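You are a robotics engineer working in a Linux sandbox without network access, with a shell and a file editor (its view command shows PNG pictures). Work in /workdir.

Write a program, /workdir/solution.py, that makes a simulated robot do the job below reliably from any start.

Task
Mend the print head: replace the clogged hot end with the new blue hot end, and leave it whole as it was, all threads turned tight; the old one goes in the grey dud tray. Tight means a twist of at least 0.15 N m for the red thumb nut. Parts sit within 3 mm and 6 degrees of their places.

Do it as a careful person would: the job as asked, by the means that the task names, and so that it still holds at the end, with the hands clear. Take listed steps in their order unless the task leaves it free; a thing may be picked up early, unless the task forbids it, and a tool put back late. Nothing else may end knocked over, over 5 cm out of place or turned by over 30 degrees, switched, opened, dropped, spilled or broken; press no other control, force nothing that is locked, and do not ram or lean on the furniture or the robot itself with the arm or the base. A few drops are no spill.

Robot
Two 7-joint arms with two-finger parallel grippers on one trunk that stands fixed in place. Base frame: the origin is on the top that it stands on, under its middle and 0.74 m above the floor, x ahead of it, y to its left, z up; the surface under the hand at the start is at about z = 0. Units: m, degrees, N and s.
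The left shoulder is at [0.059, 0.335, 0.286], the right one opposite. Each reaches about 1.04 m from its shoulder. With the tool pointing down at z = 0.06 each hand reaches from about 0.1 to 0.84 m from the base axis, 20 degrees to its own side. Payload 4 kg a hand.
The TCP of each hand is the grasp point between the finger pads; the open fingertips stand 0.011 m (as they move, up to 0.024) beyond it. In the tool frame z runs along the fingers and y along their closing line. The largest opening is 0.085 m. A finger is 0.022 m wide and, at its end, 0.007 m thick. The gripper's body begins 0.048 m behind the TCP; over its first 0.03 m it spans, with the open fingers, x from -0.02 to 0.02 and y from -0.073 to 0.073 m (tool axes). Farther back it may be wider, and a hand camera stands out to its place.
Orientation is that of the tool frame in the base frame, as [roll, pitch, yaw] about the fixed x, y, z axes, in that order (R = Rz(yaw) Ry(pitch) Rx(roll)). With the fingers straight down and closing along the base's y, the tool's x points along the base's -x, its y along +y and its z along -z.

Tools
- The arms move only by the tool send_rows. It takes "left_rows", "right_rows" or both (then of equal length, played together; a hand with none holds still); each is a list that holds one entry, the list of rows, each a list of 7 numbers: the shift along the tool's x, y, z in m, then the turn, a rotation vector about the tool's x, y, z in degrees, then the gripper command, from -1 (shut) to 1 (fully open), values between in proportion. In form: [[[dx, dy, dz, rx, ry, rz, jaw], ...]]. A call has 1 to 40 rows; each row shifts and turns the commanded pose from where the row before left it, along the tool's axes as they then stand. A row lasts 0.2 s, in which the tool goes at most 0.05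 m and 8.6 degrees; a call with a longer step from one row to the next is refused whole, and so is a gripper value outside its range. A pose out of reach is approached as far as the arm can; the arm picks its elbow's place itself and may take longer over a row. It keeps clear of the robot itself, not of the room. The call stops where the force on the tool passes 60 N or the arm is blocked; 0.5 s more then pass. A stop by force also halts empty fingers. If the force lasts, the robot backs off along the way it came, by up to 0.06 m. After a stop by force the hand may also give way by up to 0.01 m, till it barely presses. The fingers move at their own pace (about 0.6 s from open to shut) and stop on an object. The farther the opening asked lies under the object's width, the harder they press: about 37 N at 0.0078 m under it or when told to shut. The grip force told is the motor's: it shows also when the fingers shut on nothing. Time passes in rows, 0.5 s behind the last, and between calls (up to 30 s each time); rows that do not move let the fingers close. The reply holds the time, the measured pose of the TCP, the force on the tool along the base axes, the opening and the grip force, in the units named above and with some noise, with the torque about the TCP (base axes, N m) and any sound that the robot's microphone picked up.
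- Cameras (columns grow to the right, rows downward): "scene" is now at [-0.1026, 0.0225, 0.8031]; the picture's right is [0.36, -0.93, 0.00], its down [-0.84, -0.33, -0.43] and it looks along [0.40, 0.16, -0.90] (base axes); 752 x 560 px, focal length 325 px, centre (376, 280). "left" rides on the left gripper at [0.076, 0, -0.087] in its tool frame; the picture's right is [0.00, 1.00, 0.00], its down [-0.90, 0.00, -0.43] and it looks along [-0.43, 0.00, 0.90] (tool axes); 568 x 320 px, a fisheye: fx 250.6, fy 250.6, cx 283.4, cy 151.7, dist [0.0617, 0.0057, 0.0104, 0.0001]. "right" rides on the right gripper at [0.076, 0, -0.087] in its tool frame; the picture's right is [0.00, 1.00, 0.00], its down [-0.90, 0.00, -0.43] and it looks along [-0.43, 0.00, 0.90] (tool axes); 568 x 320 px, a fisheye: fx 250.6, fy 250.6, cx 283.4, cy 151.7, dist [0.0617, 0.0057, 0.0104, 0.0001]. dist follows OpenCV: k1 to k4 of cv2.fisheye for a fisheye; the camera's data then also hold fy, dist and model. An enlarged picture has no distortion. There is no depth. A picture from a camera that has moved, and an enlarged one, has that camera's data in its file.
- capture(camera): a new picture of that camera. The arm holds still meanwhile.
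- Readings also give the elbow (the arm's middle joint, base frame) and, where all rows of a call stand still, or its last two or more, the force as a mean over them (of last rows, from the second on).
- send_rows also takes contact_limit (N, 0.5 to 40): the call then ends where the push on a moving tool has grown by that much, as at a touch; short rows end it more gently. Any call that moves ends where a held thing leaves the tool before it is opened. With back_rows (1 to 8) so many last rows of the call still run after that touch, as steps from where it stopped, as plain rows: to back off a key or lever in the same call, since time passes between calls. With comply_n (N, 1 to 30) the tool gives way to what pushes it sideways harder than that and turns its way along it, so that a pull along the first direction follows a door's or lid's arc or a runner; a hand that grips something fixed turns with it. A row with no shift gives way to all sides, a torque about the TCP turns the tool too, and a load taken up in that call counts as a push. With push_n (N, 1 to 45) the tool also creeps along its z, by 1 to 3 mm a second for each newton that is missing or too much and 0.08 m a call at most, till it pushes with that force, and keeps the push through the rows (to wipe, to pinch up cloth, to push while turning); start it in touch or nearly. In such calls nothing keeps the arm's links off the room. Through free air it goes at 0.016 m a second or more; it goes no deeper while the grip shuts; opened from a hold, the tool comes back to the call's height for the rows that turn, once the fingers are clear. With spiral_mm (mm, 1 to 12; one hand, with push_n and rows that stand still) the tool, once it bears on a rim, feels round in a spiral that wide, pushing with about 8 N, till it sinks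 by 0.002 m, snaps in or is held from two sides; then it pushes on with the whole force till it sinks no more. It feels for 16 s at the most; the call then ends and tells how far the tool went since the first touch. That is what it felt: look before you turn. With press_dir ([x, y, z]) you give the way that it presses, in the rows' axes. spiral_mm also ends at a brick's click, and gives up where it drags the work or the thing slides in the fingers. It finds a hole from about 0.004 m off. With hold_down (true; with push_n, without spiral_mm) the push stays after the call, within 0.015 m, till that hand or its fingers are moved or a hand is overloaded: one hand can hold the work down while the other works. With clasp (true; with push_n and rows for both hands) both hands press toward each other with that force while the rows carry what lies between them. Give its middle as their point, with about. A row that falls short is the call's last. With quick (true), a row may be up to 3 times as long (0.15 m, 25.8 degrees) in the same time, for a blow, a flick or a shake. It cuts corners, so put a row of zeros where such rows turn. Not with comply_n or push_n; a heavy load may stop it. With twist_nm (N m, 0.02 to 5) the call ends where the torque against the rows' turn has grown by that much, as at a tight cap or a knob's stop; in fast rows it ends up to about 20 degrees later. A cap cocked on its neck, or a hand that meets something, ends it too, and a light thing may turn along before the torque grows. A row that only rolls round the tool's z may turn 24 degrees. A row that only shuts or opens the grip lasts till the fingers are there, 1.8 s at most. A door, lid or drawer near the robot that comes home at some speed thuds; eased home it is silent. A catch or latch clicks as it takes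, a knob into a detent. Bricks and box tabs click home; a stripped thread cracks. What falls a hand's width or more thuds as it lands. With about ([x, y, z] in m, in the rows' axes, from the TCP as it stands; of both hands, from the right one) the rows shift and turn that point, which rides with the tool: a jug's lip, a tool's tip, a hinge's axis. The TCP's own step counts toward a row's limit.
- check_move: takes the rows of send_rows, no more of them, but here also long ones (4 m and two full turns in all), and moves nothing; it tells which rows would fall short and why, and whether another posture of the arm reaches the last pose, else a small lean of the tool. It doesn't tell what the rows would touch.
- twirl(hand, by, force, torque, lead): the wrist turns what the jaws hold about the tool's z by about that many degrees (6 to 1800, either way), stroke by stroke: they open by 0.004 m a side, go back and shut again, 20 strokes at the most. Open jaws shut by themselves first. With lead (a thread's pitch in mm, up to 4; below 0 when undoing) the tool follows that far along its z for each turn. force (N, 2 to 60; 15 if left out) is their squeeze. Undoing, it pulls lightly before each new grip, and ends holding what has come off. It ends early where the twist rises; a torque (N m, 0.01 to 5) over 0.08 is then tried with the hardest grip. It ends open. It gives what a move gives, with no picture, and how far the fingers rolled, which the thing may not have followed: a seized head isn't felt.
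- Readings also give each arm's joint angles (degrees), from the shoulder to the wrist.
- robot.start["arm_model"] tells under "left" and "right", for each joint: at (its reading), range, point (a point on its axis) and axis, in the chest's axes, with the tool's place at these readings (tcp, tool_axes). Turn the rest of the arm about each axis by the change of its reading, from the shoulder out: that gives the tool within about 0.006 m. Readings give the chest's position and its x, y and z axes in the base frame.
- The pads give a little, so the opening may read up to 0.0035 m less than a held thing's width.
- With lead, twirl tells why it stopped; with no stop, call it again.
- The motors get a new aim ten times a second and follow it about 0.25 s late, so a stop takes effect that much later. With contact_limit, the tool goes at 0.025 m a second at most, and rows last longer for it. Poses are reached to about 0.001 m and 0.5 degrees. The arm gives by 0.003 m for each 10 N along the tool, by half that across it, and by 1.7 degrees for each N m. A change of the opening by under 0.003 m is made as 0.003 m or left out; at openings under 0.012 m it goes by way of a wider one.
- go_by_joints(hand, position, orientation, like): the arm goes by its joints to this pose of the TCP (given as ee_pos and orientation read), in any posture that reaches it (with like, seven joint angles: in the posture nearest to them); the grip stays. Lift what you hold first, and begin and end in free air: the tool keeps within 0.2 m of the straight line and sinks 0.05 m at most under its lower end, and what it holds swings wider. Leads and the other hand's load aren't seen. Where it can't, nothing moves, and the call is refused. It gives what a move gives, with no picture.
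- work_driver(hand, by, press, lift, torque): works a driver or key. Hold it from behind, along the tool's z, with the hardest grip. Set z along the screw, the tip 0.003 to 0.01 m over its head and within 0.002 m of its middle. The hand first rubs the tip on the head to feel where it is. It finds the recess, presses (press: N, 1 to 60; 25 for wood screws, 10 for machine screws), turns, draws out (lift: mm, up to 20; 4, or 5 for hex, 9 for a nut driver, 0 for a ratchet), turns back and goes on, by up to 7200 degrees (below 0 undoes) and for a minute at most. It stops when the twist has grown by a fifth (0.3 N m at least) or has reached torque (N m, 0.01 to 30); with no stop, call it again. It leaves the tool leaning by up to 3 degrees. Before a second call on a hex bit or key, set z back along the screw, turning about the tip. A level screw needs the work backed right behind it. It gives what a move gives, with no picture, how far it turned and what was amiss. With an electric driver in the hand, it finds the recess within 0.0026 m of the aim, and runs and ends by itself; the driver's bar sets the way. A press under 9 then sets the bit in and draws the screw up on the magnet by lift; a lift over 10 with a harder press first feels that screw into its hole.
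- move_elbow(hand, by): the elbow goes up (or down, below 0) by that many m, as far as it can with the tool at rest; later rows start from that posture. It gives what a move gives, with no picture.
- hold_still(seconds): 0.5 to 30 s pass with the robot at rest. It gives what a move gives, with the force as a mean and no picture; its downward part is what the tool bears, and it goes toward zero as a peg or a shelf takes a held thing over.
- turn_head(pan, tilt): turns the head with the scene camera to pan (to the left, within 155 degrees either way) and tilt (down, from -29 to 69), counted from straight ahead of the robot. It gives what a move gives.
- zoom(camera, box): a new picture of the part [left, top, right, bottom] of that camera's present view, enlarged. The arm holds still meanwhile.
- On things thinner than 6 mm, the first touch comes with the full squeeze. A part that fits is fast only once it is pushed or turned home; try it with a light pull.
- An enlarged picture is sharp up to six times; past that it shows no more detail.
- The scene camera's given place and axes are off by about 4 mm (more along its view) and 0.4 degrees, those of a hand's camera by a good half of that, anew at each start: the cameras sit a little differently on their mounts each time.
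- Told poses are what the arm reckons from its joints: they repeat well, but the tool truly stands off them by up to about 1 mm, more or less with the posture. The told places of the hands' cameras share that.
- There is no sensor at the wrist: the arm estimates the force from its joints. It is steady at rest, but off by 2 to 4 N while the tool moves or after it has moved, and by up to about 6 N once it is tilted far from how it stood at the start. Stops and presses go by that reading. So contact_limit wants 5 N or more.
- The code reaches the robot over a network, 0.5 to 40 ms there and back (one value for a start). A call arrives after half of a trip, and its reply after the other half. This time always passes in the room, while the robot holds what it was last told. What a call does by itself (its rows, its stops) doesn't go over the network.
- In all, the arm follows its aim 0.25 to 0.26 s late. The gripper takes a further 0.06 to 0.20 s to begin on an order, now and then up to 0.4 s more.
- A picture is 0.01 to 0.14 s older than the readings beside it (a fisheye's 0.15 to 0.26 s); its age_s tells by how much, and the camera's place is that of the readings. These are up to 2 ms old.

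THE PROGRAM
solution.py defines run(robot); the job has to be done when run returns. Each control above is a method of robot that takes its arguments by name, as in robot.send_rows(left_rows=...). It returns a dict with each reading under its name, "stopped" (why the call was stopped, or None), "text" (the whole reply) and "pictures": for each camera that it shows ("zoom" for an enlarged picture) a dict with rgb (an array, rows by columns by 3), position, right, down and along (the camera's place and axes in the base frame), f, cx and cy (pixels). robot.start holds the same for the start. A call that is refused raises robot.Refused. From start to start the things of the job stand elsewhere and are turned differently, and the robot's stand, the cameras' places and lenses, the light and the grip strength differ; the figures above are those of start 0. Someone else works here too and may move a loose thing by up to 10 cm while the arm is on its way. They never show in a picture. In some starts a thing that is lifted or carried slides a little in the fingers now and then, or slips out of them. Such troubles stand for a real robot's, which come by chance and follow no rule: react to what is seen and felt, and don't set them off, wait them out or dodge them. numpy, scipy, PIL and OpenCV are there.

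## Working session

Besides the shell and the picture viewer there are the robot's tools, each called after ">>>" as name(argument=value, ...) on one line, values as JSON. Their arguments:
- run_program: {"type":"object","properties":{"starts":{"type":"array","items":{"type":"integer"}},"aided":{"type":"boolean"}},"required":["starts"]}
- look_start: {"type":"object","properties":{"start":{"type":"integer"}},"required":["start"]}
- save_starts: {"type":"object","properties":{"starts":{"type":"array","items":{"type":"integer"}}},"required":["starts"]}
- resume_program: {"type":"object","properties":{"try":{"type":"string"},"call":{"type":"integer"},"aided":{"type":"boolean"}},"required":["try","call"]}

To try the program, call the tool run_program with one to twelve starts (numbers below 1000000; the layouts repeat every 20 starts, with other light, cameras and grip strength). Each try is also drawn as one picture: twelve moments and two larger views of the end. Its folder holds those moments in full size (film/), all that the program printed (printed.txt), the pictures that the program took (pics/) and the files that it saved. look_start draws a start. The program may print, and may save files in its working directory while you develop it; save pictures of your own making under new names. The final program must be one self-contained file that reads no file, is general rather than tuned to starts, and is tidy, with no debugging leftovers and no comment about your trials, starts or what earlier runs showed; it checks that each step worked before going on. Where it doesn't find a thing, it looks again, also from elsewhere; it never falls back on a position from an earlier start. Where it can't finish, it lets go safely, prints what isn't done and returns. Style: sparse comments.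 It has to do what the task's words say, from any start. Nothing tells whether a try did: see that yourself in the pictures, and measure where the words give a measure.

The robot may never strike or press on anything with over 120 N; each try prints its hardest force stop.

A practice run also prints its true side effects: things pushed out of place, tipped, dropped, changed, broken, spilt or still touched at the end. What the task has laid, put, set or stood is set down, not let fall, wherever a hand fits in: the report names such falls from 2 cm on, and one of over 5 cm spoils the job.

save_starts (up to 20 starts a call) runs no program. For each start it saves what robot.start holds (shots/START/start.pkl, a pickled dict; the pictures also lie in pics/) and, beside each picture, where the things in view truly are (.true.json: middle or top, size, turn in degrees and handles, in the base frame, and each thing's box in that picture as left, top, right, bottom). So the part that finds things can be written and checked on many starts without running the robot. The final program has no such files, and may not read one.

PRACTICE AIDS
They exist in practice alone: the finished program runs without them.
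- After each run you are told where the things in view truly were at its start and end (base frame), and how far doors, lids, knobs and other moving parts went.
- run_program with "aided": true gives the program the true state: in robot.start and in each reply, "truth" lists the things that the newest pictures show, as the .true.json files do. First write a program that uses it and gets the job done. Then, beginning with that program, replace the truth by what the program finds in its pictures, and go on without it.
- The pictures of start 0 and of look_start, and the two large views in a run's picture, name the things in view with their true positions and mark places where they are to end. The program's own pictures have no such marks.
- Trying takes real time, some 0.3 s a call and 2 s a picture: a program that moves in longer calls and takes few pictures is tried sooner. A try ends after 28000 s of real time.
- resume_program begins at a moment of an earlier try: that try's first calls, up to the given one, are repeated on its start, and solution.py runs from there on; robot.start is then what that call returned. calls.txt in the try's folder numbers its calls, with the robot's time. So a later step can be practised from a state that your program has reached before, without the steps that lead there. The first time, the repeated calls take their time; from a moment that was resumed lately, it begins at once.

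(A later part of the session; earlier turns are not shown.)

```bash
cd /workdir; cat src/a_model.py src/c_hand.py
```

```text
"""Replace the clogged hot end of a print head. Lengths are in mm, angles in degrees."""
import contextlib
import functools
import itertools
from collections import namedtuple

import cv2
import numpy as np
from scipy.ndimage import maximum_filter1d
from scipy.optimize import least_squares
from scipy.spatial import ConvexHull
from scipy.spatial.transform import Rotation

X, Y, Z = np.eye(3)
inv = np.linalg.inv


class Trouble(Exception):
    """A step went wrong and can be tried again."""


class Unfinished(Exception):
    """A step could not be done."""


def frame(p=(0, 0, 0), yaw=0.0, pitch=0.0, roll=0.0):
    pose = np.eye(4)
    pose[:3, :3] = Rotation.from_euler('ZYX', [yaw, pitch, roll], degrees=True).as_matrix()
    pose[:len(p), 3] = p
    return pose


def apply(pose, points):
    return np.asarray(points, float) @ pose[:3, :3].T + pose[:3, 3]


def heading(v):
    return np.degrees(np.arctan2(v[1], v[0]))


def wrap(angle):
    return (angle + 180) % 360 - 180


def between(a, b):
    return np.degrees(np.arccos(np.clip(a @ b, -1, 1)))


def turn_of(pose):
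    return Rotation.from_matrix(pose[:3, :3]).as_rotvec(degrees=True)


def norm(v):
    return np.linalg.norm(v, axis=-1)


# A shape is a list of convex solids; a solid's tone is the look by which it shows in a picture.
Solid = namedtuple('Solid', 'points tone')


def box(x, y, z, tone=None):
    return Solid(np.array(list(itertools.product(x, y, z)), float), tone)


def drum(radius, span, tone=None, at=(0, 0), axis='z', sides=24):
    a = np.linspace(0, 2 * np.pi, sides, endpoint=False)
    ring = np.column_stack([radius * np.cos(a), radius * np.sin(a)]) + at
    points = np.vstack([np.column_stack([ring, np.full(sides, h)]) for h in span])
    return Solid(points if axis == 'z' else points[:, [2, 0, 1]], tone)


def rounded(solid, radius):
    ball = np.array([d / norm(d) for d in itertools.product(np.arange(-1, 2), repeat=3) if any(d)])
    points = (solid.points[:, None] + radius * ball).reshape(-1, 3)
    return Solid(points[ConvexHull(points).vertices], solid.tone)


def join(*solids):
    return Solid(np.vstack([s.points for s in solids]), solids[0].tone)


def placed(pose, shape):
    return [Solid(apply(pose, s.points), s.tone) for s in shape]


def skin(shape, step):
    """Points all over the surface of a shape."""
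    found = []
    for solid in shape:
        if np.ptp(solid.points, axis=0).min() > 0:
            for corners in solid.points[ConvexHull(solid.points).simplices]:
                n = int(norm(corners - corners[[1, 2, 0]]).max() / step) + 1
                i, j = np.triu_indices(n + 1)
                found.append(np.column_stack([i, j - i, n - j]) / n @ corners)
    points = np.vstack(found)
    return points[np.unique(np.round(points * 3 / step), axis=0, return_index=True)[1]]


# The head's frame lies on the table between the studs, with x toward the motor.
MAT_TOP, MAT_FAR, TRAY_FLOOR, STUD_Y, NUT_TOP, THREAD_PITCH, THREAD_LENGTH = 10, 160, 14, 40, 74, 0.8, 5
THREAD_ANGLE = THREAD_LENGTH / THREAD_PITCH * 360
SIDES = (1, -1)


def mirrored(*solids):
    return [Solid(s.points * [1, side, 1], s.tone) for side in SIDES for s in solids]


def leaflet(foot):
    return [box((foot + 0.36 * z, 420), (-330, 330), (0, z + 3)) for z in range(0, 270, 4)]


MAT = box((-120, MAT_FAR), (-290, 290), (0, MAT_TOP))
CARRIAGE = [box((-42, 74), (-52, 52), (10, 26)), box((-52, -43), (-35, 35), (10, 31)),
            box((75, 84), (-35, 35), (10, 31)), box((-31, 32), (-15, 15), (26, 30)),
            box((-17, 12), (-15, 15), (26, 38)), box((31, 75), (-22, 22), (26, 66)),
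            *mirrored(box((-24, 56), (53, 62), (10, 31)), drum(11, (26, 39), at=(60, 38)),
                      drum(6, (26, 54), at=(0, STUD_Y)), drum(2.5, (54, 66), at=(0, STUD_Y)))]
STANDOFF = [drum(5.77, (54,), 'bright', sides=6)]
STUD = [join(drum(2.5, (61, 65), 'plain'), drum(1.5, (66,))), join(drum(4, (57,)), drum(2.5, (61,)))]
TRAY = [rounded(box((-40, 40), (-50, 50), (15, 31), 'grey'), 5)]
TRAY_WALLS = [box((-45, 45), (-55, 55), (10, TRAY_FLOOR)), box((41, 46), (-56, 56), (10, 36)),
              box((-46, -41), (-56, 56), (10, 36)), *mirrored(box((-46, 46), (51, 56), (10, 36)))]
NUT_HOLE = [drum(2.8, (5,), 'hole')]

# A grip site: where the pads meet the part, their closing line (None: any across its axis) and its width there.
Site = namedtuple('Site', 'point across width')
# area: that of the first solid's tone, from above; room: free radius wanted on the mat;
# entry: how far above its seat the part first meets its guides; attitudes: guesses at how it may lie.
Kind = namedtuple('Kind', 'shape axis area room entry sites attitudes')


def attitudes(step, pitches, rolls):
    return [frame((), *angles) for angles in itertools.product(range(0, 360, step), pitches, rolls)]


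def hot_end(tone, nozzle):
    shape = [rounded(box((-28, -20), (-9, 9), (-9, 9), tone), 2), drum(11, (-13, 13), 'fins', axis='x'),
             nozzle, drum(8, (13, 28), axis='x', sides=12)]
    sites = [Site(x * X + Z, None, 22) for x in (-20, -26, -8, 4)] + [Site(-4 * X, X, 66)]
    return Kind(shape, X, 400, 52, 8, sites, attitudes(15, range(-80, 81, 20), (0, 45)))


NUT = Kind([drum(12, (-5, 5), 'red', sides=32), drum(6, (-12, -5), 'red'), drum(2.8, (-12,), 'hole')] + NUT_HOLE,
           Z, 520, 38, 4, [Site(z * Z, None, 23) for z in (-2, 0, 3)] + [Site(-3.5 * Z, Z, 17)],
           attitudes(360, (0, 180), (0,)) + attitudes(20, range(18, 180, 18), (0,)))
SHROUD = Kind([box((-16, 16), (-50, 50), (-3, 0), 'orange'), box((-15, 15), (-15, 15), (0, 10), 'fan'),
               *mirrored(join(box((-16,), (17, 25), (-16, 0), 'orange'), box((-38,), (14, 19), (-16, -9))),
                         box((-16, 15), (14, 17), (-16, -3), 'orange'))],
              Z, 2700, 68, 12,
              [Site(5 * Z, X, 30), Site(5 * Z, Y, 30)] + [Site(34 * side * Y - Z, X, 32) for side in SIDES]
              + [Site(np.array([-18, 0, -8]), Y, 49)] + [Site(34 * side * Y - 1.5 * Z, Z, 3) for side in SIDES],
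              attitudes(24, range(-75, 76, 25), range(0, 360, 24)))
NEW_END = hot_end('blue', drum(4, (-37, -30), axis='x', sides=8))
OLD_END = hot_end('burnt', join(*(drum(radius, (x,), 'burnt', axis='x', sides=12)
                                  for x, radius in ((-30, 7), (-34, 6), (-39, 2.5)))))


class Part:
    def __init__(self, name, kind, seat):
        self.name, self.kind, self.seat = name, kind, frame(seat)
        self.skin = skin(kind.shape, 3)
        self.pose = self.last_seen = None
        self.bad_grips = []

    def solids(self):
        return [] if self.pose is None else placed(self.pose, self.kind.shape)

    def points(self):
        return self.skin[:0] if self.pose is None else apply(self.pose, self.skin)

    def tilt(self, pose):
        return abs(between(pose[:3, :3] @ self.kind.axis, Z) - between(self.kind.axis, Z))


def fingertip(width):
    """How far the fingertips stand beyond the TCP."""
    return np.sqrt(57 ** 2 - (width / 2 - 7) ** 2) - 33.6


def fingers(width):
    tip, half = fingertip(width), width / 2
    return mirrored(box((-11, 11), (half, half + 7), (tip - 37, tip)),
                    join(box((-8, 8), (half + 5, half + 13), (tip - 6, tip - 30)),
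                         box((-8, 8), (half + 5, half + 19), (tip - 42,))),
                    box((-19, 19), (half, half + 35), (tip - 70, tip - 42)))


PALM = [box((-20, 20), (-73, 73), (-105, -48)), box((-56, 99), (-18, 18), (-123, -85)),
        box((35, 82), (-54, 54), (-180, -135)), drum(48, (-340, -100), sides=8)]


@functools.lru_cache(None)
def gripper(width):
    shape = fingers(width)
    return np.vstack([skin(shape[::3], 4), skin(shape[1::3], 6), skin(shape[2::3], 10), skin(PALM, 20)])


# An aim is a pose of the hand: x, y, z, yaw, pitch, roll. At yaw 0 its camera is on the side toward the robot.
DOWN = np.diag([-1.0, 1, -1, 1])
SHOULDER, WRIST, NEAREST = np.array([59.0, -335, 286]), -310, 252
HOME, HOME_JOINTS = np.array([480, -200, 400, -90, 0, 0]), [18, 22, 0, 63, 0, 95, 72]
UPRIGHT = np.array([1, 1, 1, 1, 0, 0])


def facing(yaw, pitch=0.0, roll=0.0):
    return frame(yaw=yaw, roll=roll) @ frame(pitch=pitch) @ DOWN


def tool(aim):
    pose = facing(*aim[3:])
    pose[:3, 3] = aim[:3]
    return pose


def easy_yaw(point):
    """The yaw in the middle of the wrist's range."""
    return heading(point[:2] - SHOULDER[:2]) - 178


def aim_at(point, yaw, pitch=0.0, roll=0.0):
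    return np.array([*point, easy_yaw(point) + wrap(yaw - easy_yaw(point)), pitch, roll])


def vantage(point, yaw, back, aside, above):
    """The aim that puts the hand's camera that far behind, beside and above the point."""
    return aim_at(point + apply(frame(yaw=yaw), [76 - back, aside, above - 87]), yaw)


def raised(aim, by):
    return aim + [0, 0, by, 0, 0, 0]


def is_easy(aim):
    """Whether the wrist keeps its distance from the shoulder and the trunk."""
    wrist = apply(tool(aim), WRIST * Z)
    return norm(wrist - SHOULDER) > NEAREST - 5 and wrist[0] > 125


class Hand:
    def __init__(self, robot, side):
        self.robot, self.side, self.reply = robot, side, robot.start
        self.opening = 85
        self.loaded = self.stuck = False
        self.lens = robot.start['pictures'][side]
        self.mount = inv(self.pose) @ camera_pose(self.lens)

    def read(self, name):
        return np.array(self.reply[f'{self.side}_{name}'], float)

    @property
    def width(self):
        return float(self.read('gripper_width')) * 1000

    @property
    def wrist(self):
        return self.read('joint angles')[6]

    @property
    def pose(self):
        return frame(self.read('ee_pos') * 1000, *self.read('orientation')[::-1])

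    @property
    def aim(self):
        pose = self.pose @ DOWN
        yaw, roll, pitch = Rotation.from_matrix(pose[:3, :3]).as_euler('ZXY', degrees=True)
        about = self.wrist - 190 + heading(pose[:3, 3] - SHOULDER)
        return np.array([*pose[:3, 3], about + wrap(yaw - about), pitch, roll])

    @property
    def jaw(self):
        return float(np.clip(self.opening / 42.5 - 1, -1, 1))

    def call(self, control, **arguments):
        self.reply = getattr(self.robot, control)(**arguments)
        if self.loaded and (self.width < 1.5 or 'left the tool' in (self.reply['stopped'] or '')):
            self.loaded = False
            raise Trouble('it slipped out of the fingers')
        return self.reply['stopped']

    def rows(self, aims, step, turn=8):
        rows, aim, pose = [], self.aim, self.pose
        for goal in aims:
            count = int(max(norm(goal[:3] - aim[:3]) / step, norm(goal[3:] - aim[3:]) / turn) - 0.03) + 1
            for between_aim in np.linspace(aim, goal, count + 1)[1:]:
                change = inv(pose) @ tool(between_aim)
                rows.append([*(change[:3, 3] / 1000).tolist(), *turn_of(change).tolist(), self.jaw])
                pose = tool(between_aim)
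            aim = goal
        return rows

    def send(self, rows, **options):
        for k in range(0, len(rows), 40):
            if self.call('send_rows', **{f'{self.side}_rows': [rows[k:k + 40]]}, **options):
                return True
        return False

    def miss(self, aim):
        error = inv(self.pose) @ tool(aim)
        return max(norm(error[:3, 3]), norm(turn_of(error)))

    def move(self, aims, step=40, within=2.0):
        self.send(self.rows(aims, step, 7.5))
        self.settle(aims[-1], within)

    def settle(self, aim, within=0.4):
        for _ in range(3):
            if self.miss(aim) > 8:
                self.stuck = True
                raise Trouble('the arm did not get where it was sent')
            if self.miss(aim) <= within:
                return
            self.send(self.rows([aim], 10))

    def touch(self, aim, step):
        """Goes gently toward the aim; tells whether something stopped it twice at the same height."""
        height = np.inf
        while self.send(self.rows([aim], step, 2), contact_limit=6):
            if height - self.aim[2] < 0.7:
                return True
            height = self.aim[2]
        return False

    def grip(self, opening):
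        self.opening = opening
        self.send([[0, 0, 0, 0, 0, 0, self.jaw]])

    def roll(self, angle, pitch=0.0):
        """Turns clockwise about the fingers, following a thread of this pitch."""
        count = int(abs(angle) / 13) + 1
        if self.send([[0, 0, float(angle / count / 360 * pitch / 1000), 0, 0, float(angle / count), self.jaw]] * count):
            raise Trouble('the wrist was stopped')

    def twirl(self, by, **options):
        self.loaded, self.opening = False, 32
        self.call('twirl', hand=self.side, by=by, force=25, lead=THREAD_PITCH * np.sign(by), **options)
        return self.reply['text']

    def raise_elbow(self):
        if abs(self.read('joint angles')[2]) > 25:
            self.call('move_elbow', hand=self.side, by=0.3)

    @property
    def strained(self):
        joints = self.read('joint angles')
        return self.stuck or norm(self.aim[4:]) > 10 or joints[1] < 0 or abs(joints[4]) > 70

    def go_home(self):
        """Lifts the hand high and puts the arm in its usual posture."""
        self.send(self.rows([raised(self.aim, 40)], 20))
        for _ in range(8):
            self.send(self.rows([raised(self.aim * UPRIGHT, HOME[2] - self.aim[2])], 30))
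            if self.aim[2] > HOME[2] - 20:
                break
        if self.aim[2] < 180:
            raise Trouble('the arm cannot be lifted')
        self.call('go_by_joints', hand=self.side, position=(HOME[:3] / 1000).tolist(),
                  orientation=[180, 0, float(HOME[3] + 180)], like=HOME_JOINTS)
        self.stuck = False

    def route(self, goal):
        """The corners of the way to the goal; the hand leans only at either end, so that the wrist does not flip."""
        return [self.aim, self.aim * UPRIGHT, goal * UPRIGHT, goal]

    def can_reach(self, goal):
        rows = self.rows([raised(aim, 40) for aim in self.route(goal)] + [goal], 120, 25)
        try:
            return 'fall short' not in self.robot.check_move(**{f'{self.side}_rows': [rows]})['text']
        except self.robot.Refused:
            return False

    def zoom(self, point, radius):
        """An enlarged picture of the ball of this radius round the point."""
        self.call('hold_still', seconds=0.5)
        q = apply(inv(self.pose @ self.mount), point)
        angle = between(q / norm(q), Z) * np.pi / 180
        angle *= 1 + self.lens['dist'][0] * angle ** 2
        middle = [self.lens['cx'], self.lens['cy']] + self.lens['f'] * angle * q[:2] / (norm(q[:2]) + 1e-9)
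        half = np.clip(self.lens['f'] * np.arctan(radius / norm(q)), 48, 230)
        size = np.array(self.lens['rgb'].shape[1::-1])
        span = np.minimum([2 * half, 2 * half], size)
        corner = np.clip(middle - span / 2, 0, size - span)
        reply = self.robot.zoom(camera=self.side, box=[int(v) for v in (*corner, *(corner + span))])
        picture = reply['pictures']['zoom']
        # The camera's place is tied to the TCP's reading, since that is what moves are judged by.
        position = self.pose[:3, 3] - camera_pose(picture)[:3, :3] @ inv(self.mount)[:3, 3]
        return dict(picture, position=position / 1000)


class Terrain:
    """The height of the highest thing over each millimetre of the table."""
    CORNER = np.array([-100, -800])

    def __init__(self, table, solids, points):
        self.heights = np.full((1600, 1100), table, np.float32)
        for solid in sorted(solids, key=lambda s: s.points[:, 2].max()):
            hull = cv2.convexHull(np.round((solid.points[:, :2] - self.CORNER) * 16).astype(np.int32))
            cv2.fillConvexPoly(self.heights, hull, float(solid.points[:, 2].max()), shift=4)
        np.maximum.at(self.heights, self.cells(points), points[:, 2])
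        self.grown = functools.lru_cache(None)(lambda margin: cv2.dilate(self.heights, np.ones((2 * margin + 1,) * 2)))

    def cells(self, points):
        last = np.array(self.heights.shape) - 1
        return tuple(np.clip(np.round(points[:, :2] - self.CORNER).astype(int)[:, ::-1], 0, last).T)

    def clearance(self, points, margin):
        """The least height of the points above everything within the margin round them."""
        return (points[:, 2] - self.grown(margin)[self.cells(points)]).min()

    def free_spots(self, level, least, room, near):
        """Spots on the surface at this level, in easy reach and with that much room if it can be had."""
        space = cv2.distanceTransform((abs(self.heights - level) < 0.5).astype(np.uint8), cv2.DIST_L2, 5)
        v, u = np.nonzero(space[::5, ::5] > least)
        spots = 5 * np.column_stack([u, v]) + self.CORNER
        cost = norm(spots - near[:2]) + 30 * np.maximum(room - space[5 * v, 5 * u], 0)
        cost += 30 * np.maximum(NEAREST + 10 - norm(spots - SHOULDER[:2]), 0) + 3 * np.maximum(230 - spots[:, 0], 0)
        chosen = []
        while len(chosen) < 8 and len(spots):
            chosen.append(spots[cost.argmin()])
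            keep = norm(spots - chosen[-1]) > 50
            spots, cost = spots[keep], cost[keep]
        return chosen


Grip = namedtuple('Grip', 'aim axes width opening cost exact')


def closing_lines(part, site):
    """The hand's yaws and rolls for closing on a site, and how far from square each is."""
    axis = part.pose[:3, :3] @ part.kind.axis
    if site.across is None and abs(axis[2]) > 0.95:
        return [(yaw, 0, 0) for yaw in range(0, 360, 15)]
    across = np.cross(Z, axis) if site.across is None else part.pose[:3, :3] @ site.across
    lines = [line / norm(line) for line in (across, -across) if abs(line[2]) < 0.83]
    return [(heading(line) - 90 + skew, 90 - between(line, Z), abs(skew))
            for line in lines for skew in (0, 22, -22, 45, -45)]


def possible_grips(part, pitches):
    """Ways to take a part where it lies; exact ones put it back in its seat as it is held."""
    axis = part.pose[:3, :3] @ part.kind.axis
    for rank, site in enumerate(part.kind.sites):
        point = apply(part.pose, site.point)
        for (yaw, roll, skew), pitch in itertools.product(closing_lines(part, site), pitches):
            axes = facing(yaw, pitch, roll)[:3, :3]
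            twist = abs(wrap(yaw - easy_yaw(point)))
            base = 4 * rank + 2 * skew + 0.15 * np.hypot(pitch, roll) + 0.005 * twist + 0.3 * max(twist - 155, 0)
            base += 3 * (axes[:, 0] @ axis > 0.7)
            for aside, bite, gap in itertools.product((0, 3, -3, 7, -7), (2.5, 1.5), (8, 4.5, 13)):
                aim = aim_at(point - axes @ [aside, 0, fingertip(site.width) - bite], yaw, pitch, roll)
                failures = sum(norm(bad[:3] - aim[:3]) < 8 and norm(bad[3:] - aim[3:]) < 20 for bad in part.bad_grips)
                cost = base + abs(aside) - bite + abs(gap - 8) + 40 * failures
                opening = min(round(site.width + 2 * gap), 85)
                yield Grip(aim, axes, site.width, opening, cost, rank == skew == pitch == round(roll) == aside == 0)
```

View /workdir/runs/032_start1356/film.png

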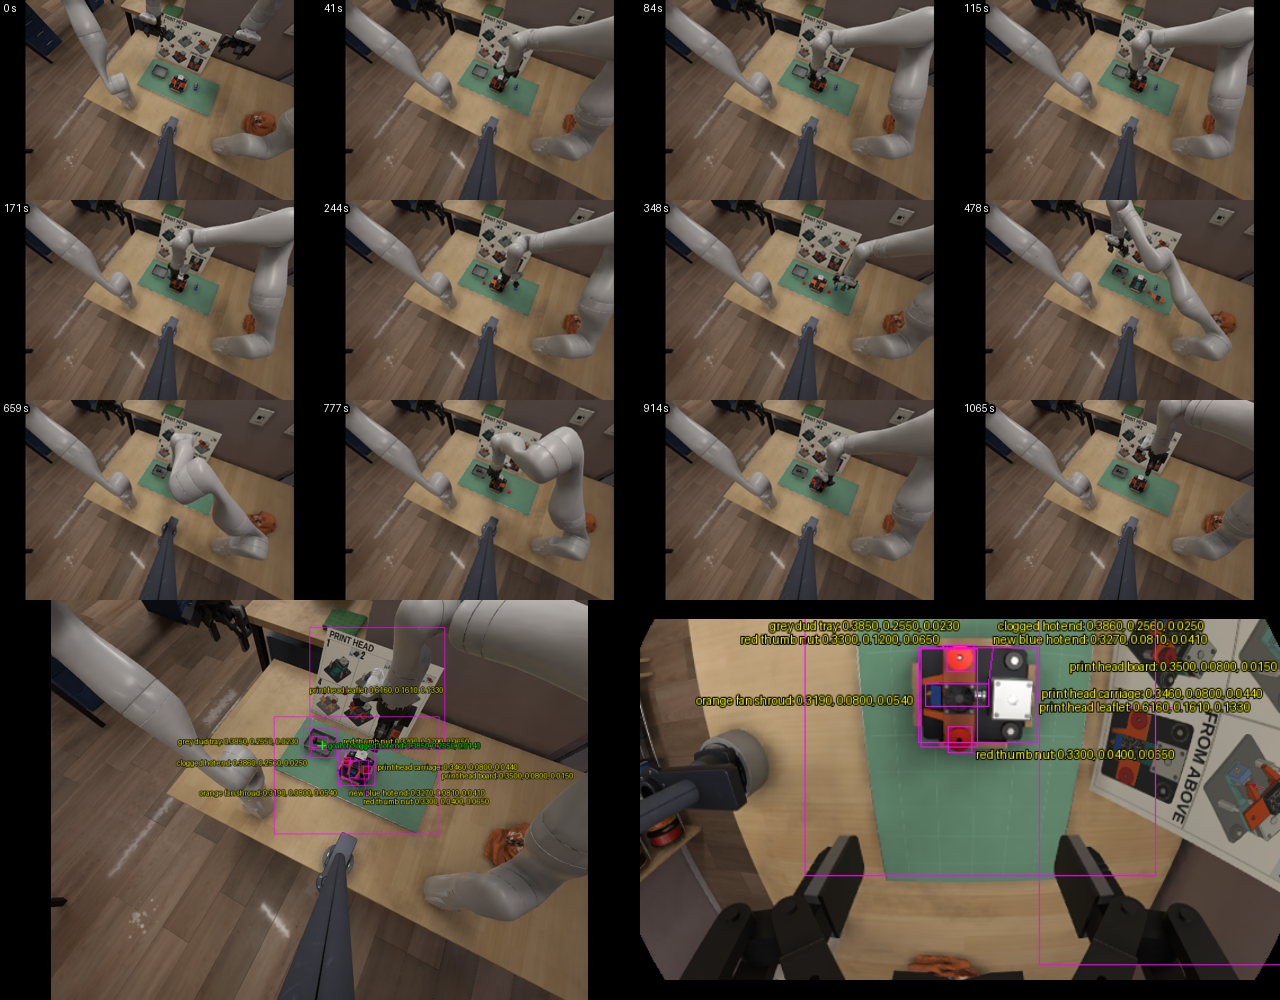

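```bash
cd /workdir; cat src/d_job.py
```

```text
PITCHES = (0, -15, 15, -30, 30, -45, 45, 55)
NUDGES = [(0, 0), (1.2, 0), (-1.2, 0), (0, 1.2), (0, -1.2), (1.3, 1.3), (-1.3, -1.3), (1.3, -1.3), (-1.3, 1.3)]
SIDESTEPS = [(0, 0, 0), (8, 15, 0), (8, -15, 0), (-10, 0, 10), (20, 0, 10)]
TIGHT, TRIES = 0.28, 20


class Bench:
    """What is known about the things on the table, and the looking that keeps it up to date."""

    def __init__(self, robot):
        self.hand = Hand(robot, 'right')
        self.correction, self.gains = np.eye(4), np.ones(3)
        self.mat = self.head = self.tray = None
        self.leaflet_foot, self.clutter = MAT_FAR + 20, []
        self.nuts = [Part(f'{name} nut', NUT, (0, side * STUD_Y, NUT_TOP - 5))
                     for name, side in (('left', 1), ('right', -1))]
        self.shroud = Part('fan shroud', SHROUD, (0, 0, 57))
        self.old = Part('clogged hot end', OLD_END, (0, 0, 41))
        self.new = Part('new hot end', NEW_END, (0, 0, 41))
        self.parts = self.nuts + [self.shroud, self.old, self.new]
        self.held = self.in_hand = None
        self.setbacks = 0

    def height(self, z):
        return self.mat[2, 3] + z

    def fixtures(self):
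        return placed(self.head, CARRIAGE) + ([] if self.tray is None else placed(self.tray, TRAY_WALLS))

    def tray_holds(self, points):
        return self.tray is not None and (abs(apply(inv(self.tray), points)) < [47, 57, 42]).all()

    def others(self, part=None):
        return [solid for other in self.parts if other is not part for solid in other.solids()]

    def terrain(self, without=None):
        solids = placed(self.mat, [MAT] + leaflet(self.leaflet_foot)) + self.fixtures() + self.clutter
        return Terrain(self.height(0), solids, np.vstack([p.points() for p in self.parts if p is not without]))

    def travel(self, goal, opening=None):
        """Goes to the goal, or as near above it as is free, just clear of everything on the way."""
        hand, terrain = self.hand, self.terrain()
        if not hand.loaded:
            hand.raise_elbow()
        body = [gripper(round(width)) for width in (hand.width, opening or hand.width)]
        body = np.vstack(body + ([apply(self.in_hand, self.held.skin)] if self.held else []))
        corners = hand.route(goal)
        counts = [int(max(norm(leg[:2]) / 15, norm(leg[3:]) / 7) + 0.9) for leg in np.diff(corners, axis=0)]
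        counts[1] = max(counts[1], 1)
        legs = [np.linspace(a, b, n, endpoint=False) for a, b, n in zip(corners, corners[1:], counts)]
        path = np.vstack(legs + [goal])
        for k, aim in enumerate(path):
            wrist = (apply(tool(aim), WRIST * Z) - SHOULDER)[:2]
            if 0 < k < len(path) - 1:
                aim[:2] += wrist * max(NEAREST / norm(wrist) - 1, 0)
            points = apply(tool(aim), body)
            aim[2] += max(13 - terrain.clearance(points, 8), self.height(42) - points[:, 2].min(), 0)
        path[:, 2] = np.maximum(path[:, 2], np.minimum(maximum_filter1d(path[:, 2], 3), path[:, 2] + 40))
        if path[0, 2] > hand.aim[2] + 3:
            hand.move(path[:1], 8 if self.held else 20)
        hand.opening = opening or hand.opening
        hand.move(path[1:], 25 if self.held else 40)
        return path[-1]

    def view(self, point, radius):
        view = View(self.hand.zoom(point, radius), self.correction, self.gains, point)
        view.hidden = view.mask(placed(self.hand.pose, fingers(self.hand.width)), 1)
        return view

    def look_from(self, point, yaw, offset, radius):
        sidestep = SIDESTEPS[self.setbacks % len(SIDESTEPS)]
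        self.travel(vantage(point, yaw, *np.add(offset, sidestep)), 85)
        return self.view(point, radius)

    def feel_top(self, nut):
        """The height of a nut's top, by touch."""
        top = apply(self.head @ nut.seat, 5 * Z)
        aim = aim_at(top + fingertip(12) * Z, -90)
        self.travel(raised(aim, 8), 12)
        if not self.hand.touch(raised(aim, -5), 2):
            raise Trouble(f'the {nut.name} was not felt')
        return self.hand.aim[2] - fingertip(12)

    def spot_head(self):
        for x, y in ((310, -20), (330, 150), (360, -170), (420, 0)):
            self.hand.move([aim_at(np.array([x, y, 370]), 0)])
            point = np.array([x + 20, y, 70])
            picture = self.hand.zoom(point, 300)
            self.gains = colour_gains(picture['rgb'])
            view = View(picture, self.correction, self.gains, point)
            spots = [view.on_plane(middle, 70) for middle, area, _ in view.blobs(view.tone('red') > 0.5, 70)
                     if 250 < area < 1000]
            for left, right in itertools.permutations(spots, 2):
                head = frame((left + right)[:2] / 2, heading(left - right) - 90)
                plate = placed(head @ self.shroud.seat, SHROUD.shape[:1])
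                is_pair = left[1] > right[1] and abs(norm(left - right) - 2 * STUD_Y) < 8
                if is_pair and view.share('orange', plate) > 0.15:
                    return head
        raise Trouble('the print head is not in sight')

    def adopt_head(self, head):
        self.mat = self.head = head
        for part in self.nuts + [self.shroud, self.old]:
            part.pose = head @ part.seat

    def calibrate(self, views):
        """Finds the head's place and the camera's true seat on the hand from the nuts' holes."""
        marks = []
        for view, nut in itertools.product(views, self.nuts):
            pose = fit([view], NUT.shape, nut.pose, SHIFT, (10,) + COARSE)
            hole = fit([view], NUT_HOLE, pose, SHIFT, (2,) + FINE)
            if view.overlap(placed(pose, NUT.shape)) > 0.4 and view.contrast(placed(hole, NUT_HOLE)) > 0.8:
                marks.append((view, view.project(apply(hole, 5 * Z)), apply(nut.seat, 5 * Z)))

        def misses(x):
            self.correction = frame(x[:3], *x[3:6])
            self.adopt_head(frame([x[6], x[7], self.height(0)], x[8]))
            found = [x[:3] / 2.5, x[3:6] / 0.3]
            for view, pixel, top in marks:
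                view.pose = view.told @ self.correction
                found.append((view.on_plane(pixel, self.height(NUT_TOP)) - apply(self.head, top))[:2] / 0.15)
            return np.concatenate(found)

        start = np.array([0] * 6 + [*self.head[:2, 3], heading(self.head[:3, 0])])
        if len(marks) < 5 or abs(misses(least_squares(misses, start).x)[6:]).max() > 4:
            raise Trouble('the views of the nuts do not agree')

    def find_head(self):
        self.correction = np.eye(4)
        self.adopt_head(self.spot_head())
        top = apply(self.head, NUT_TOP * Z)
        views = [self.look_from(top, yaw, (30, 0, 165), 72) for yaw in (0, -180, -90)]
        self.calibrate(views)
        table = self.feel_top(self.nuts[1]) - NUT_TOP
        if abs(table) > 8:
            raise Trouble('the nut is not at the expected height')
        self.adopt_head(frame((0, 0, table)) @ self.head)
        self.calibrate(views + [self.look_from(self.nuts[1].pose[:3, 3], -90, (76, 0, 125), 25)])

    def find_posts(self, nuts, shape, back, first_yaw=0):
        """Corrects the loose carriage's place by the standoffs or studs of these nuts."""
        posts, seen = [apply(self.head, nut.seat[:3, 3] * [1, 1, 0]) for nut in nuts], []
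        for post in posts:
            for yaw in (first_yaw, -180, -90, 0):
                view = self.look_from(post + 58 * Z, yaw, (back, 0, 150), 20)
                pose = fit([view], shape, frame(post, heading(self.head[:3, 0])), SHIFT, (3, 2) + FINE)
                if view.contrast(placed(pose, shape)) > 0.5 and norm(pose[:3, 3] - post) < 4:
                    seen.append(pose[:3, 3])
                    break
            else:
                raise Trouble('a stud of the carriage is not in sight')
        if len(seen) == 1:
            self.head = frame(seen[0] - posts[0]) @ self.head
        elif abs(norm(seen[0] - seen[1]) - 2 * STUD_Y) < 1.2:
            self.head = frame((seen[0] + seen[1]) / 2, heading(seen[0] - seen[1]) - 90)
        else:
            raise Trouble('the studs are not where they belong')

    def survey(self, x=20, y=0):
        """Looks at the mat from high up; notes the tray and whatever else lies there."""
        view = self.look_from(apply(self.mat, [x, y, MAT_TOP]), 0, (70, 0, 440), 430)
        inner = Solid(MAT.points * [0.95, 0.97, 0] + MAT_TOP * Z, None)
        unknown = view.mask(placed(self.mat, [inner])) > (view.mask(placed(self.head, CARRIAGE), 4) | view.hidden)
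        for _, area, outline in view.blobs(unknown & (view.tone('grey') > 0.5), self.height(28), 3):
            if area > 5000:
                middle, (a, b), angle = cv2.minAreaRect(outline[:, :2].astype(np.float32))
                guess = frame([*middle, self.height(0)], angle + 90 * (a > b))
                self.tray = fit([view], TRAY, guess, FLAT, (8, 5, 3))
        unknown = unknown > view.mask(self.fixtures() + self.others(), 6)
        self.clutter = [Solid(outline + 10 * Z, None) for _, area, outline
                        in view.blobs(unknown & (view.tone('green') < 0.5), self.height(24)) if area > 100]
        return view

    def clues(self, part):
        """Places where the part may lie, the likeliest first."""
        if part.last_seen is not None:
            yield part.last_seen
        for x, y in ((20, 0), (20, 170), (60, -170), (-40, 60)):
            view, kind = self.survey(x, y), part.kind
            mask = (view.tone(kind.shape[0].tone) > 0.5) > (view.mask(self.others(part), 3) | view.hidden)
            points = [(abs(np.log(area / kind.area)), view.on_plane(middle, self.height(25)))
                      for middle, area, _ in view.blobs(mask, self.height(25), 8)]
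            points = [(odd, p) for odd, p in points if odd < 1.5 and apply(inv(self.mat), p)[0] < MAT_FAR + 40
                      and NEAREST - 60 < norm((p - SHOULDER)[:2]) < 800 and p[0] > 120]
            yield from (p for _, p in sorted(points, key=lambda item: item[0])[:4])

    def hide_above(self, views, part, z):
        solids = [Solid(np.maximum(s.points, [-np.inf, -np.inf, z]), None)
                  for s in self.fixtures() + self.others(part) if s.points[:, 2].max() > z]
        for view in views:
            view.hidden = view.hidden | view.mask(solids, 1)

    def inspect(self, part, point, expected):
        """The part's pose from pairs of close views, or None if it is not near this point."""
        kind, views = part.kind, []
        twins = [s.points.mean(axis=0) for s in self.others(part) if s.tone == kind.shape[0].tone]
        for yaw in (0, -90, -180):
            pair = [self.look_from(point, yaw, (40, aside, 170), 78) for aside in (55, -55)]
            seeds = [s for s in sightings(pair, kind) if all(norm(s - twin) > 14 for twin in twins)]
            if not seeds and (yaw or expected is None):
                return None
            seed = min(seeds, key=lambda s: norm(s - point), default=point)
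            self.hide_above(pair, part, seed[2])
            views += pair
            pose, score = recognise(views, kind, [] if expected is None else [expected])
            if score < 0.83 and seeds:
                guesses = list(guesses_at(pair, kind, seed)) + ([] if pose is None else [pose])
                pose, score = recognise(views, kind, guesses)
            if score > 0.8 - 0.03 * len(views) and norm((pose[:3, 3] - point)[:2]) < 60:
                return self.rested(part, views, pose, score)
            if not seeds:
                return None
            point = seed
        return None

    def rested(self, part, views, pose, score):
        """The pose made level, and set on the mat or in its seat, where the views allow it."""
        shape = part.kind.shape
        if part.tilt(pose) < 25:
            level = fit(views, shape, frame(pose[:3, 3], heading(pose[:3, 0])), LEVEL, (2,) + FINE)
            rest = (TRAY_FLOOR if self.tray_holds(pose[:3, 3]) else MAT_TOP) - part.skin[:, 2].min()
            if norm((self.head @ part.seat - pose)[:2, 3]) < 5:
                rest = part.seat[2, 3]
            drop = self.height(rest) - level[2, 3]
            for guess in (fit(views, shape, frame(drop * Z) @ level, FLAT, FINE), level):
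                if agreement(views, shape, guess) > score - 0.35 * (1 - score):
                    return guess
        return pose

    def locate(self, part):
        expected, part.pose = part.pose, None
        if expected is not None:
            part.last_seen = expected[:3, 3]
            self.clutter.append(Solid(apply(expected, part.skin), None))
        for point in self.clues(part):
            part.pose = self.inspect(part, point, expected)
            if part.pose is not None:
                self.clutter = [s for s in self.clutter
                                if min(norm((s.points.mean(axis=0) - p)[:2]) for p in (point, part.pose[:3, 3])) > 30]
                self.leaflet_foot = max(self.leaflet_foot, apply(inv(self.mat), part.points())[:, 0].max() + 3)
                return
            expected = None
        raise Trouble(f'the {part.name} is not in sight')


class Job(Bench):
    def __init__(self, robot):
        super().__init__(robot)
        self.robot, self.idle_hand = robot, Hand(robot, 'left')
        self.grip, self.quarter_turns = None, 0
        self.undone, self.tight = set(), set()

    def feasible(self, part, options):
        """The first of the options whose grip has room for the fingers and is in reach."""
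        around, bare = self.terrain(), self.terrain(without=part)
        refusals = 0
        for grip, *rest in options:
            pose = tool(grip.aim)
            if (is_easy(grip.aim) and around.clearance(apply(pose, gripper(grip.opening)), 2) > 0.8
                    and bare.clearance(apply(pose, gripper(grip.width)), 1) > 0.8):
                if grip.exact or self.hand.can_reach(grip.aim):
                    return grip, *rest
                refusals += 1
                if refusals > 150:
                    break
        return None

    def exact_grip(self, part):
        grips = [(g,) for g in sorted(possible_grips(part, (0,)), key=lambda g: g.cost) if g.exact and g.cost < 35]
        found = self.feasible(part, grips) if part.tilt(part.pose) < 0.1 else None
        return found and found[0]

    def levelling_grip(self, part, axis, upright):
        """A grip, and the pitch for setting down, that bring this axis nearest to that angle from the vertical."""
        ups = np.array([facing(0, pitch)[2, :3] for pitch in PITCHES])
        options = []
        for grip in possible_grips(part, PITCHES):
            costs = np.maximum(abs(between(ups, axis @ grip.axes) - upright) - 8, 0) + 0.15 * np.abs(PITCHES)
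            options.append((grip.cost + costs.min(), grip, PITCHES[costs.argmin()]))
        found = self.feasible(part, (option[1:] for option in sorted(options, key=lambda option: option[0])))
        if not found:
            raise Trouble(f'there is no room to grip the {part.name}')
        return found

    def pick(self, part, grip):
        hand = self.hand
        try:
            hand.settle(self.travel(grip.aim, grip.opening), 0.5)
            if hand.touch(grip.aim, 4):
                raise Trouble(f'the fingers met something on the way to the {part.name}')
            hand.settle(grip.aim)
            hand.grip(0)
            if not -4.5 < hand.width - grip.width < (4.5 if grip.exact else 9):
                raise Trouble(f'the fingers missed the {part.name}')
        except Trouble:
            part.bad_grips.append(grip.aim)
            hand.grip(grip.opening)
            raise
        self.take_hold(part, grip, part.pose)

    def take_hold(self, part, grip, pose):
        self.held, self.grip, self.in_hand = part, grip, inv(self.hand.pose) @ pose
        self.hand.loaded, part.pose = True, None

    def look_at_held(self):
        """Corrects the held part's place between the pads; tells how far off it was."""
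        kind = self.held.kind
        view = self.view((self.hand.pose @ self.in_hand)[:3, 3], 25 + kind.room / 2)
        before, shape = self.hand.pose @ self.in_hand, kind.shape
        free = SHIFT if kind is NUT else LEVEL if kind is SHROUD else FLAT
        pose = fit([view], shape, before, free, (3, 1.5) + FINE)
        if view.contrast(placed(pose, shape)) < 0.4:
            return np.inf
        self.in_hand = inv(self.hand.pose) @ pose
        return norm(apply(pose, self.held.skin) - apply(before, self.held.skin)).mean()

    def pick_squarely(self, part, grip):
        self.pick(part, grip)
        if self.look_at_held() > 4:
            raise Trouble(f'the {part.name} does not sit well in the fingers')

    def held_on_side(self):
        """Whether the new hot end, now in the fingers, lies on a side face of its square block."""
        pose = self.hand.pose @ self.in_hand
        return shows_flat(self.view(apply(pose, -30 * X), 25), pose)

    def release(self):
        self.held.pose, self.hand.loaded = self.hand.pose @ self.in_hand, False
        self.held = None
        self.hand.grip(self.grip.opening)

    def yaw_for(self, direction):
        """The hand's yaw that points the held part's x axis this way."""
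        return direction - heading((DOWN @ self.in_hand)[:3, 0])

    def aim_down(self, spot, level, yaw, pitch):
        """The aim at which the held part, or the gripper if that comes first, stands on a level spot."""
        pose = facing(yaw, pitch)
        points = apply(pose @ self.in_hand, self.held.skin)
        lowest = min(points[:, 2].min(), apply(pose, gripper(self.grip.opening))[:, 2].min())
        middle = (points.min(axis=0) + points.max(axis=0)) / 2
        return aim_at(np.array([*(spot[:2] - middle[:2]), level - lowest]), yaw, pitch)

    def lower(self, aim):
        self.hand.touch(raised(aim, -6), 2.5)
        if self.hand.aim[2] > aim[2] + 12:
            self.note_obstacle()
            raise Trouble(f'something is in the way of the {self.held.name}')
        self.release()

    def note_obstacle(self):
        spot = (self.hand.pose @ self.in_hand)[:3, 3]
        self.clutter.append(drum(50, (0, spot[2] + 15), at=spot[:2]))
        return spot

    def park(self, wanted_pitch, spare_room=0):
        hand, terrain, level, room = self.hand, self.terrain(), self.height(MAT_TOP), self.held.kind.room
        spots = terrain.free_spots(level, 0.6 * room, room + spare_room, hand.aim)
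        for pitch, spot, turn in itertools.product((wanted_pitch, wanted_pitch * 0.8, 0), spots, (0, 90, -90, 180)):
            aim = self.aim_down(spot, level, hand.aim[3] + turn, pitch)
            points = apply(tool(aim), gripper(self.grip.opening))
            if (is_easy(aim) and abs(aim[3] - easy_yaw(aim)) < 160 and terrain.clearance(points, 6) > -1
                    and hand.can_reach(aim)):
                self.travel(aim)
                return self.lower(aim)
        raise Trouble('there is no free spot on the mat')

    def set_aside(self, part, quarter_turn=False):
        """Puts a part on the mat; one that needs righting gets room for a leaning grip."""
        axis, upright = (-Y, 0) if quarter_turn else (part.kind.axis, between(part.kind.axis, Z))
        grip, pitch = self.levelling_grip(part, part.pose[:3, :3] @ axis, upright)
        tilted = quarter_turn or part.tilt(part.pose) > 30
        self.pick(part, grip)
        if tilted:
            part.bad_grips.append(grip.aim)
        self.park(pitch, 45 * tilted)

    def recover(self):
        """Gets the hand empty and the arm at ease."""
        if self.held and self.hand.loaded:
            self.park(self.grip.aim[4])
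        elif self.held:
            self.held.last_seen, self.held = self.note_obstacle() - 25 * Z, None
        if self.hand.strained:
            self.hand.go_home()

    def insert(self, part, seat, yaw):
        hand, entry = self.hand, part.kind.entry

        def aim_for(nudge):
            turn = self.yaw_for(heading(seat[:3, 0])) if yaw is None else yaw
            return aim_at(apply(seat, [*nudge, 0]) - apply(facing(turn), self.in_hand[:3, 3]), turn)

        hover = self.travel(aim_for((0, 0)))[2]
        if self.look_at_held() > 1.3:
            raise Trouble(f'the {part.name} has slid in the fingers')
        aim = aim_for((0, 0))
        hand.settle(raised(aim, hover - aim[2]))
        if hand.touch(raised(aim, entry + 3), 4):
            raise Trouble(f'the {part.name} met something on its way in')
        for aim in map(aim_for, NUDGES):
            if hand.aim[2] < aim[2] + entry + 2:
                hand.move([raised(hand.aim, aim[2] + entry + 3 - hand.aim[2])], 4)
            hand.settle(raised(aim, entry + 3))
            if hand.touch(raised(aim, -4), 1.5) and hand.aim[2] < aim[2] + 0.45 * entry:
                return
        raise Trouble(f'the {part.name} does not go in')

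    def is_aside(self, part):
        footprint = part.points() * [1, 1, 0] + self.height(MAT_TOP) * Z
        return self.terrain(without=part).clearance(footprint, 4) > -1

    def is_seated(self, part):
        error = inv(self.head @ part.seat) @ part.pose
        return norm(error[:3, 3]) < 2.2 and norm(turn_of(error)) < 4.5

    def is_on_stud(self, nut):
        error = (inv(self.head @ nut.seat) @ nut.pose)[:3, 3]
        return norm(error[:2]) < 4 and -2 < error[2] < THREAD_LENGTH + 2 and nut.tilt(nut.pose) < 15

    def is_loose(self, nut):
        return nut in self.undone and self.turns_on(nut) > 0.8 * THREAD_ANGLE

    def is_in_tray(self, part):
        return self.tray_holds(part.points())

    def round_nut(self, nut):
        """Puts the open fingers round a nut on its stud, their tips just above the fan."""
        point = np.array([*nut.pose[:2, 3], self.height(69.3) + fingertip(23)])
        if norm(self.hand.aim[:3] - point) > 8:
            aim = aim_at(point, easy_yaw(point))
            self.hand.settle(self.travel(aim, 32), 0.5)
            if self.hand.touch(aim, 4):
                raise Trouble(f'the fingers met something on the way to the {nut.name}')
        self.hand.settle(np.array([*point, self.hand.aim[3], 0, 0]), 0.6)

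    def spin(self, nut, angle):
        """Runs a nut along the free part of its thread, in long strokes of the wrist."""
        hand, strokes = self.hand, int(abs(angle) / 320) + 1
        self.round_nut(nut)
        for _ in range(strokes):
            hand.roll(hand.wrist - angle / strokes / 2)
            self.round_nut(nut)
            hand.grip(20 if angle > 0 else 17)
            if hand.width < 20.5:
                raise Trouble(f'the {nut.name} is not between the fingers')
            hand.roll(angle / strokes, THREAD_PITCH)
            hand.grip(32)
        hand.roll(hand.wrist)

    def turns_on(self, nut):
        """The angle by which a nut on its stud is short of its seat."""
        return (nut.pose[2, 3] - (self.head @ nut.seat)[2, 3]) / THREAD_PITCH * 360

    def unscrew(self, nut):
        self.spin(nut, min(max(self.turns_on(nut), 0) - THREAD_ANGLE + 20, -90))
        for _ in range(2):
            self.round_nut(nut)
            report = self.hand.twirl(-540)
            self.undone.add(nut)
            if 'come off' in report:
                self.hand.grip(0)
                aim = self.hand.aim
                pose = frame([*aim[:2], aim[2] - fingertip(23) + 4])
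                self.take_hold(nut, Grip(aim, None, 23, 39, 0, False), pose)
                return self.park(0)
        raise Trouble(f'the {nut.name} does not come off')

    def tighten(self, nut):
        self.undone.discard(nut)
        if self.turns_on(nut) > 600:
            self.spin(nut, self.turns_on(nut) - 300)
        stops = 0
        for _ in range(8):
            self.round_nut(nut)
            stops = stops + 1 if 'rose to the torque' in self.hand.twirl(720, torque=TIGHT) else 0
            if stops == 2:
                break
        else:
            raise Trouble(f'the {nut.name} does not turn tight')
        nut.pose[2, 3] = self.feel_top(nut) - 5
        if self.turns_on(nut) > 360:
            self.unscrew(nut)
            raise Trouble(f'the {nut.name} went tight before it was down')
        print(f'The {nut.name} took {TIGHT} N m, with its top at {nut.pose[2, 3] + 5 - self.height(0):.1f} mm.')
        self.tight.add(nut)

    def take_off(self, part):
        if part.kind is NUT and self.is_on_stud(part) and not self.is_loose(part):
            self.unscrew(part)
        else:
            self.set_aside(part)

    def discard(self, part):
        self.survey()
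        if self.tray is None:
            raise Trouble('the dud tray is not in sight')
        grip = self.exact_grip(part)
        if not grip:
            return self.set_aside(part)
        self.pick(part, grip)
        yaws = [self.yaw_for(heading(self.tray[:3, 1]) + turn) for turn in (0, 180)]
        aim = min((self.aim_down(self.tray[:3, 3], self.height(TRAY_FLOOR), yaw, 0) for yaw in yaws),
                  key=lambda aim: abs(aim[3] - self.hand.aim[3]))
        self.travel(aim)
        view = self.view(apply(self.tray, 30 * Z), 70)
        view.hidden |= view.mask(placed(self.hand.pose @ self.in_hand, part.kind.shape), 4)
        if view.share('grey', placed(self.tray, TRAY)) < 0.8:
            raise Trouble('the dud tray has been moved')
        self.lower(aim)

    def install(self, part):
        grip = self.exact_grip(part)
        if not grip or not self.is_aside(part):
            return self.set_aside(part)
        self.find_posts(self.nuts, STANDOFF, 0)
        self.pick_squarely(part, grip)
        if part is self.new and self.quarter_turns < 4 and self.held_on_side():
            self.release()
            self.quarter_turns += 1
            return self.set_aside(part, quarter_turn=True)
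        self.insert(part, self.head @ part.seat, None)
        self.release()

    def screw_on(self, nut):
        if not self.is_on_stud(nut):
            grip = self.exact_grip(nut)
            if not grip or not self.is_aside(nut):
                return self.set_aside(nut)
            yaw = easy_yaw(self.head[:3, 3])
            self.find_posts([nut], STUD, 70, yaw)
            self.pick_squarely(nut, grip)
            seat = frame(THREAD_LENGTH * Z) @ self.head @ nut.seat
            self.insert(nut, seat, yaw)
            self.hand.roll(150, THREAD_PITCH)
            self.release()
            self.hand.grip(32)
            nut.pose = frame(-150 / 360 * THREAD_PITCH * Z) @ seat
        self.tighten(nut)

    def persist(self, step):
        """Repeats a step until it reports success."""
        self.setbacks = 0
        for _ in range(TRIES):
            try:
                self.recover()
                if step():
                    return
            except (Trouble, self.robot.Refused, ValueError, cv2.error) as trouble:
                print(f'Trying again: {trouble}')
                self.setbacks += 1
        raise Unfinished

    def free_stud(self, nut):
        """A nut that was lost on the way may lie under the shroud, and has to wait till that is off."""
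        if nut in self.undone and self.setbacks > 2 and (nut.pose is None or nut.pose[2, 3] < self.height(50)):
            return True
        return self.achieve(nut, self.is_aside, self.take_off)

    def achieve(self, part, done, act):
        self.locate(part)
        if done(part):
            return True
        act(part)
        return False

    def prepare(self):
        if self.idle_hand.aim[1] < 430:
            self.idle_hand.move([np.array([340, 500, 380, self.idle_hand.aim[3], 0, 0])], within=8)
        self.hand.go_home()
        self.find_head()
        self.survey()
        return True

    def steps(self):
        yield 'find the print head', self.prepare
        for nut in self.nuts:
            yield f'take off the {nut.name}', functools.partial(self.free_stud, nut)
        plan = [('set the {} aside', part, self.is_aside, self.take_off) for part in [self.shroud] + self.nuts]
        plan += [('put the {} in the dud tray', self.old, self.is_in_tray, self.discard)]
        plan += [('fit the {}', part, self.is_seated, self.install) for part in (self.new, self.shroud)]
        plan += [('screw the {} tight', nut, self.tight.__contains__, self.screw_on) for nut in self.nuts]
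        plan += [('leave the {} in the dud tray', self.old, self.is_in_tray, self.discard)]
        for words, part, done, act in plan:
            yield words.format(part.name), functools.partial(self.achieve, part, done, act)

    def withdraw(self):
        """Sets down whatever is held, where it is if nowhere else, and lifts the hand clear."""
        with contextlib.suppress(Trouble, self.robot.Refused):
            self.recover()
        with contextlib.suppress(Trouble, self.robot.Refused):
            if self.hand.loaded:
                self.hand.touch(raised(self.hand.aim, -self.hand.aim[2]), 2.5)
                self.release()
        with contextlib.suppress(Trouble, self.robot.Refused):
            if self.head is not None:
                self.travel(aim_at(apply(self.mat, [0, -40, 260]), -90), 85)


def run(robot):
    job = Job(robot)
    steps = list(job.steps())
    with contextlib.suppress(Unfinished):
        while steps:
            job.persist(steps[0][1])
            steps.pop(0)
    job.withdraw()
    print('Not done: ' + '; '.join(words for words, _ in steps) if steps else 'The print head is mended.')
```

```bash
cd /workdir; wc -l runs/032_start1356/calls.txt; head -5 runs/032_start1356/calls.txt | cut -c1-300; grep -n "go_by_joints" runs/032_start1356/calls.txt | cut -c1-300; grep -n -i "short\|block\|stopp" runs/032_start1356/calls.txt | cut -c1-300 | head -40; ls runs/032_start1356/film
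```

```text
552 runs/032_start1356/calls.txt
1 1.8 s send_rows
2 2.7 s send_rows
3 3.6 s send_rows
4 7.9 s go_by_joints
5 10.8 s send_rows
4:4 7.9 s go_by_joints
240:240 467.2 s go_by_joints
251:251 487.7 s go_by_joints
533:533 1025.4 s go_by_joints
544:544 1045.4 s go_by_joints
00_0s.png
01_41s.png
02_84s.png
03_115s.png
04_171s.png
05_244s.png
06_348s.png
07_478s.png
08_659s.png
09_777s.png
10_914s.png
11_1065s.png
```

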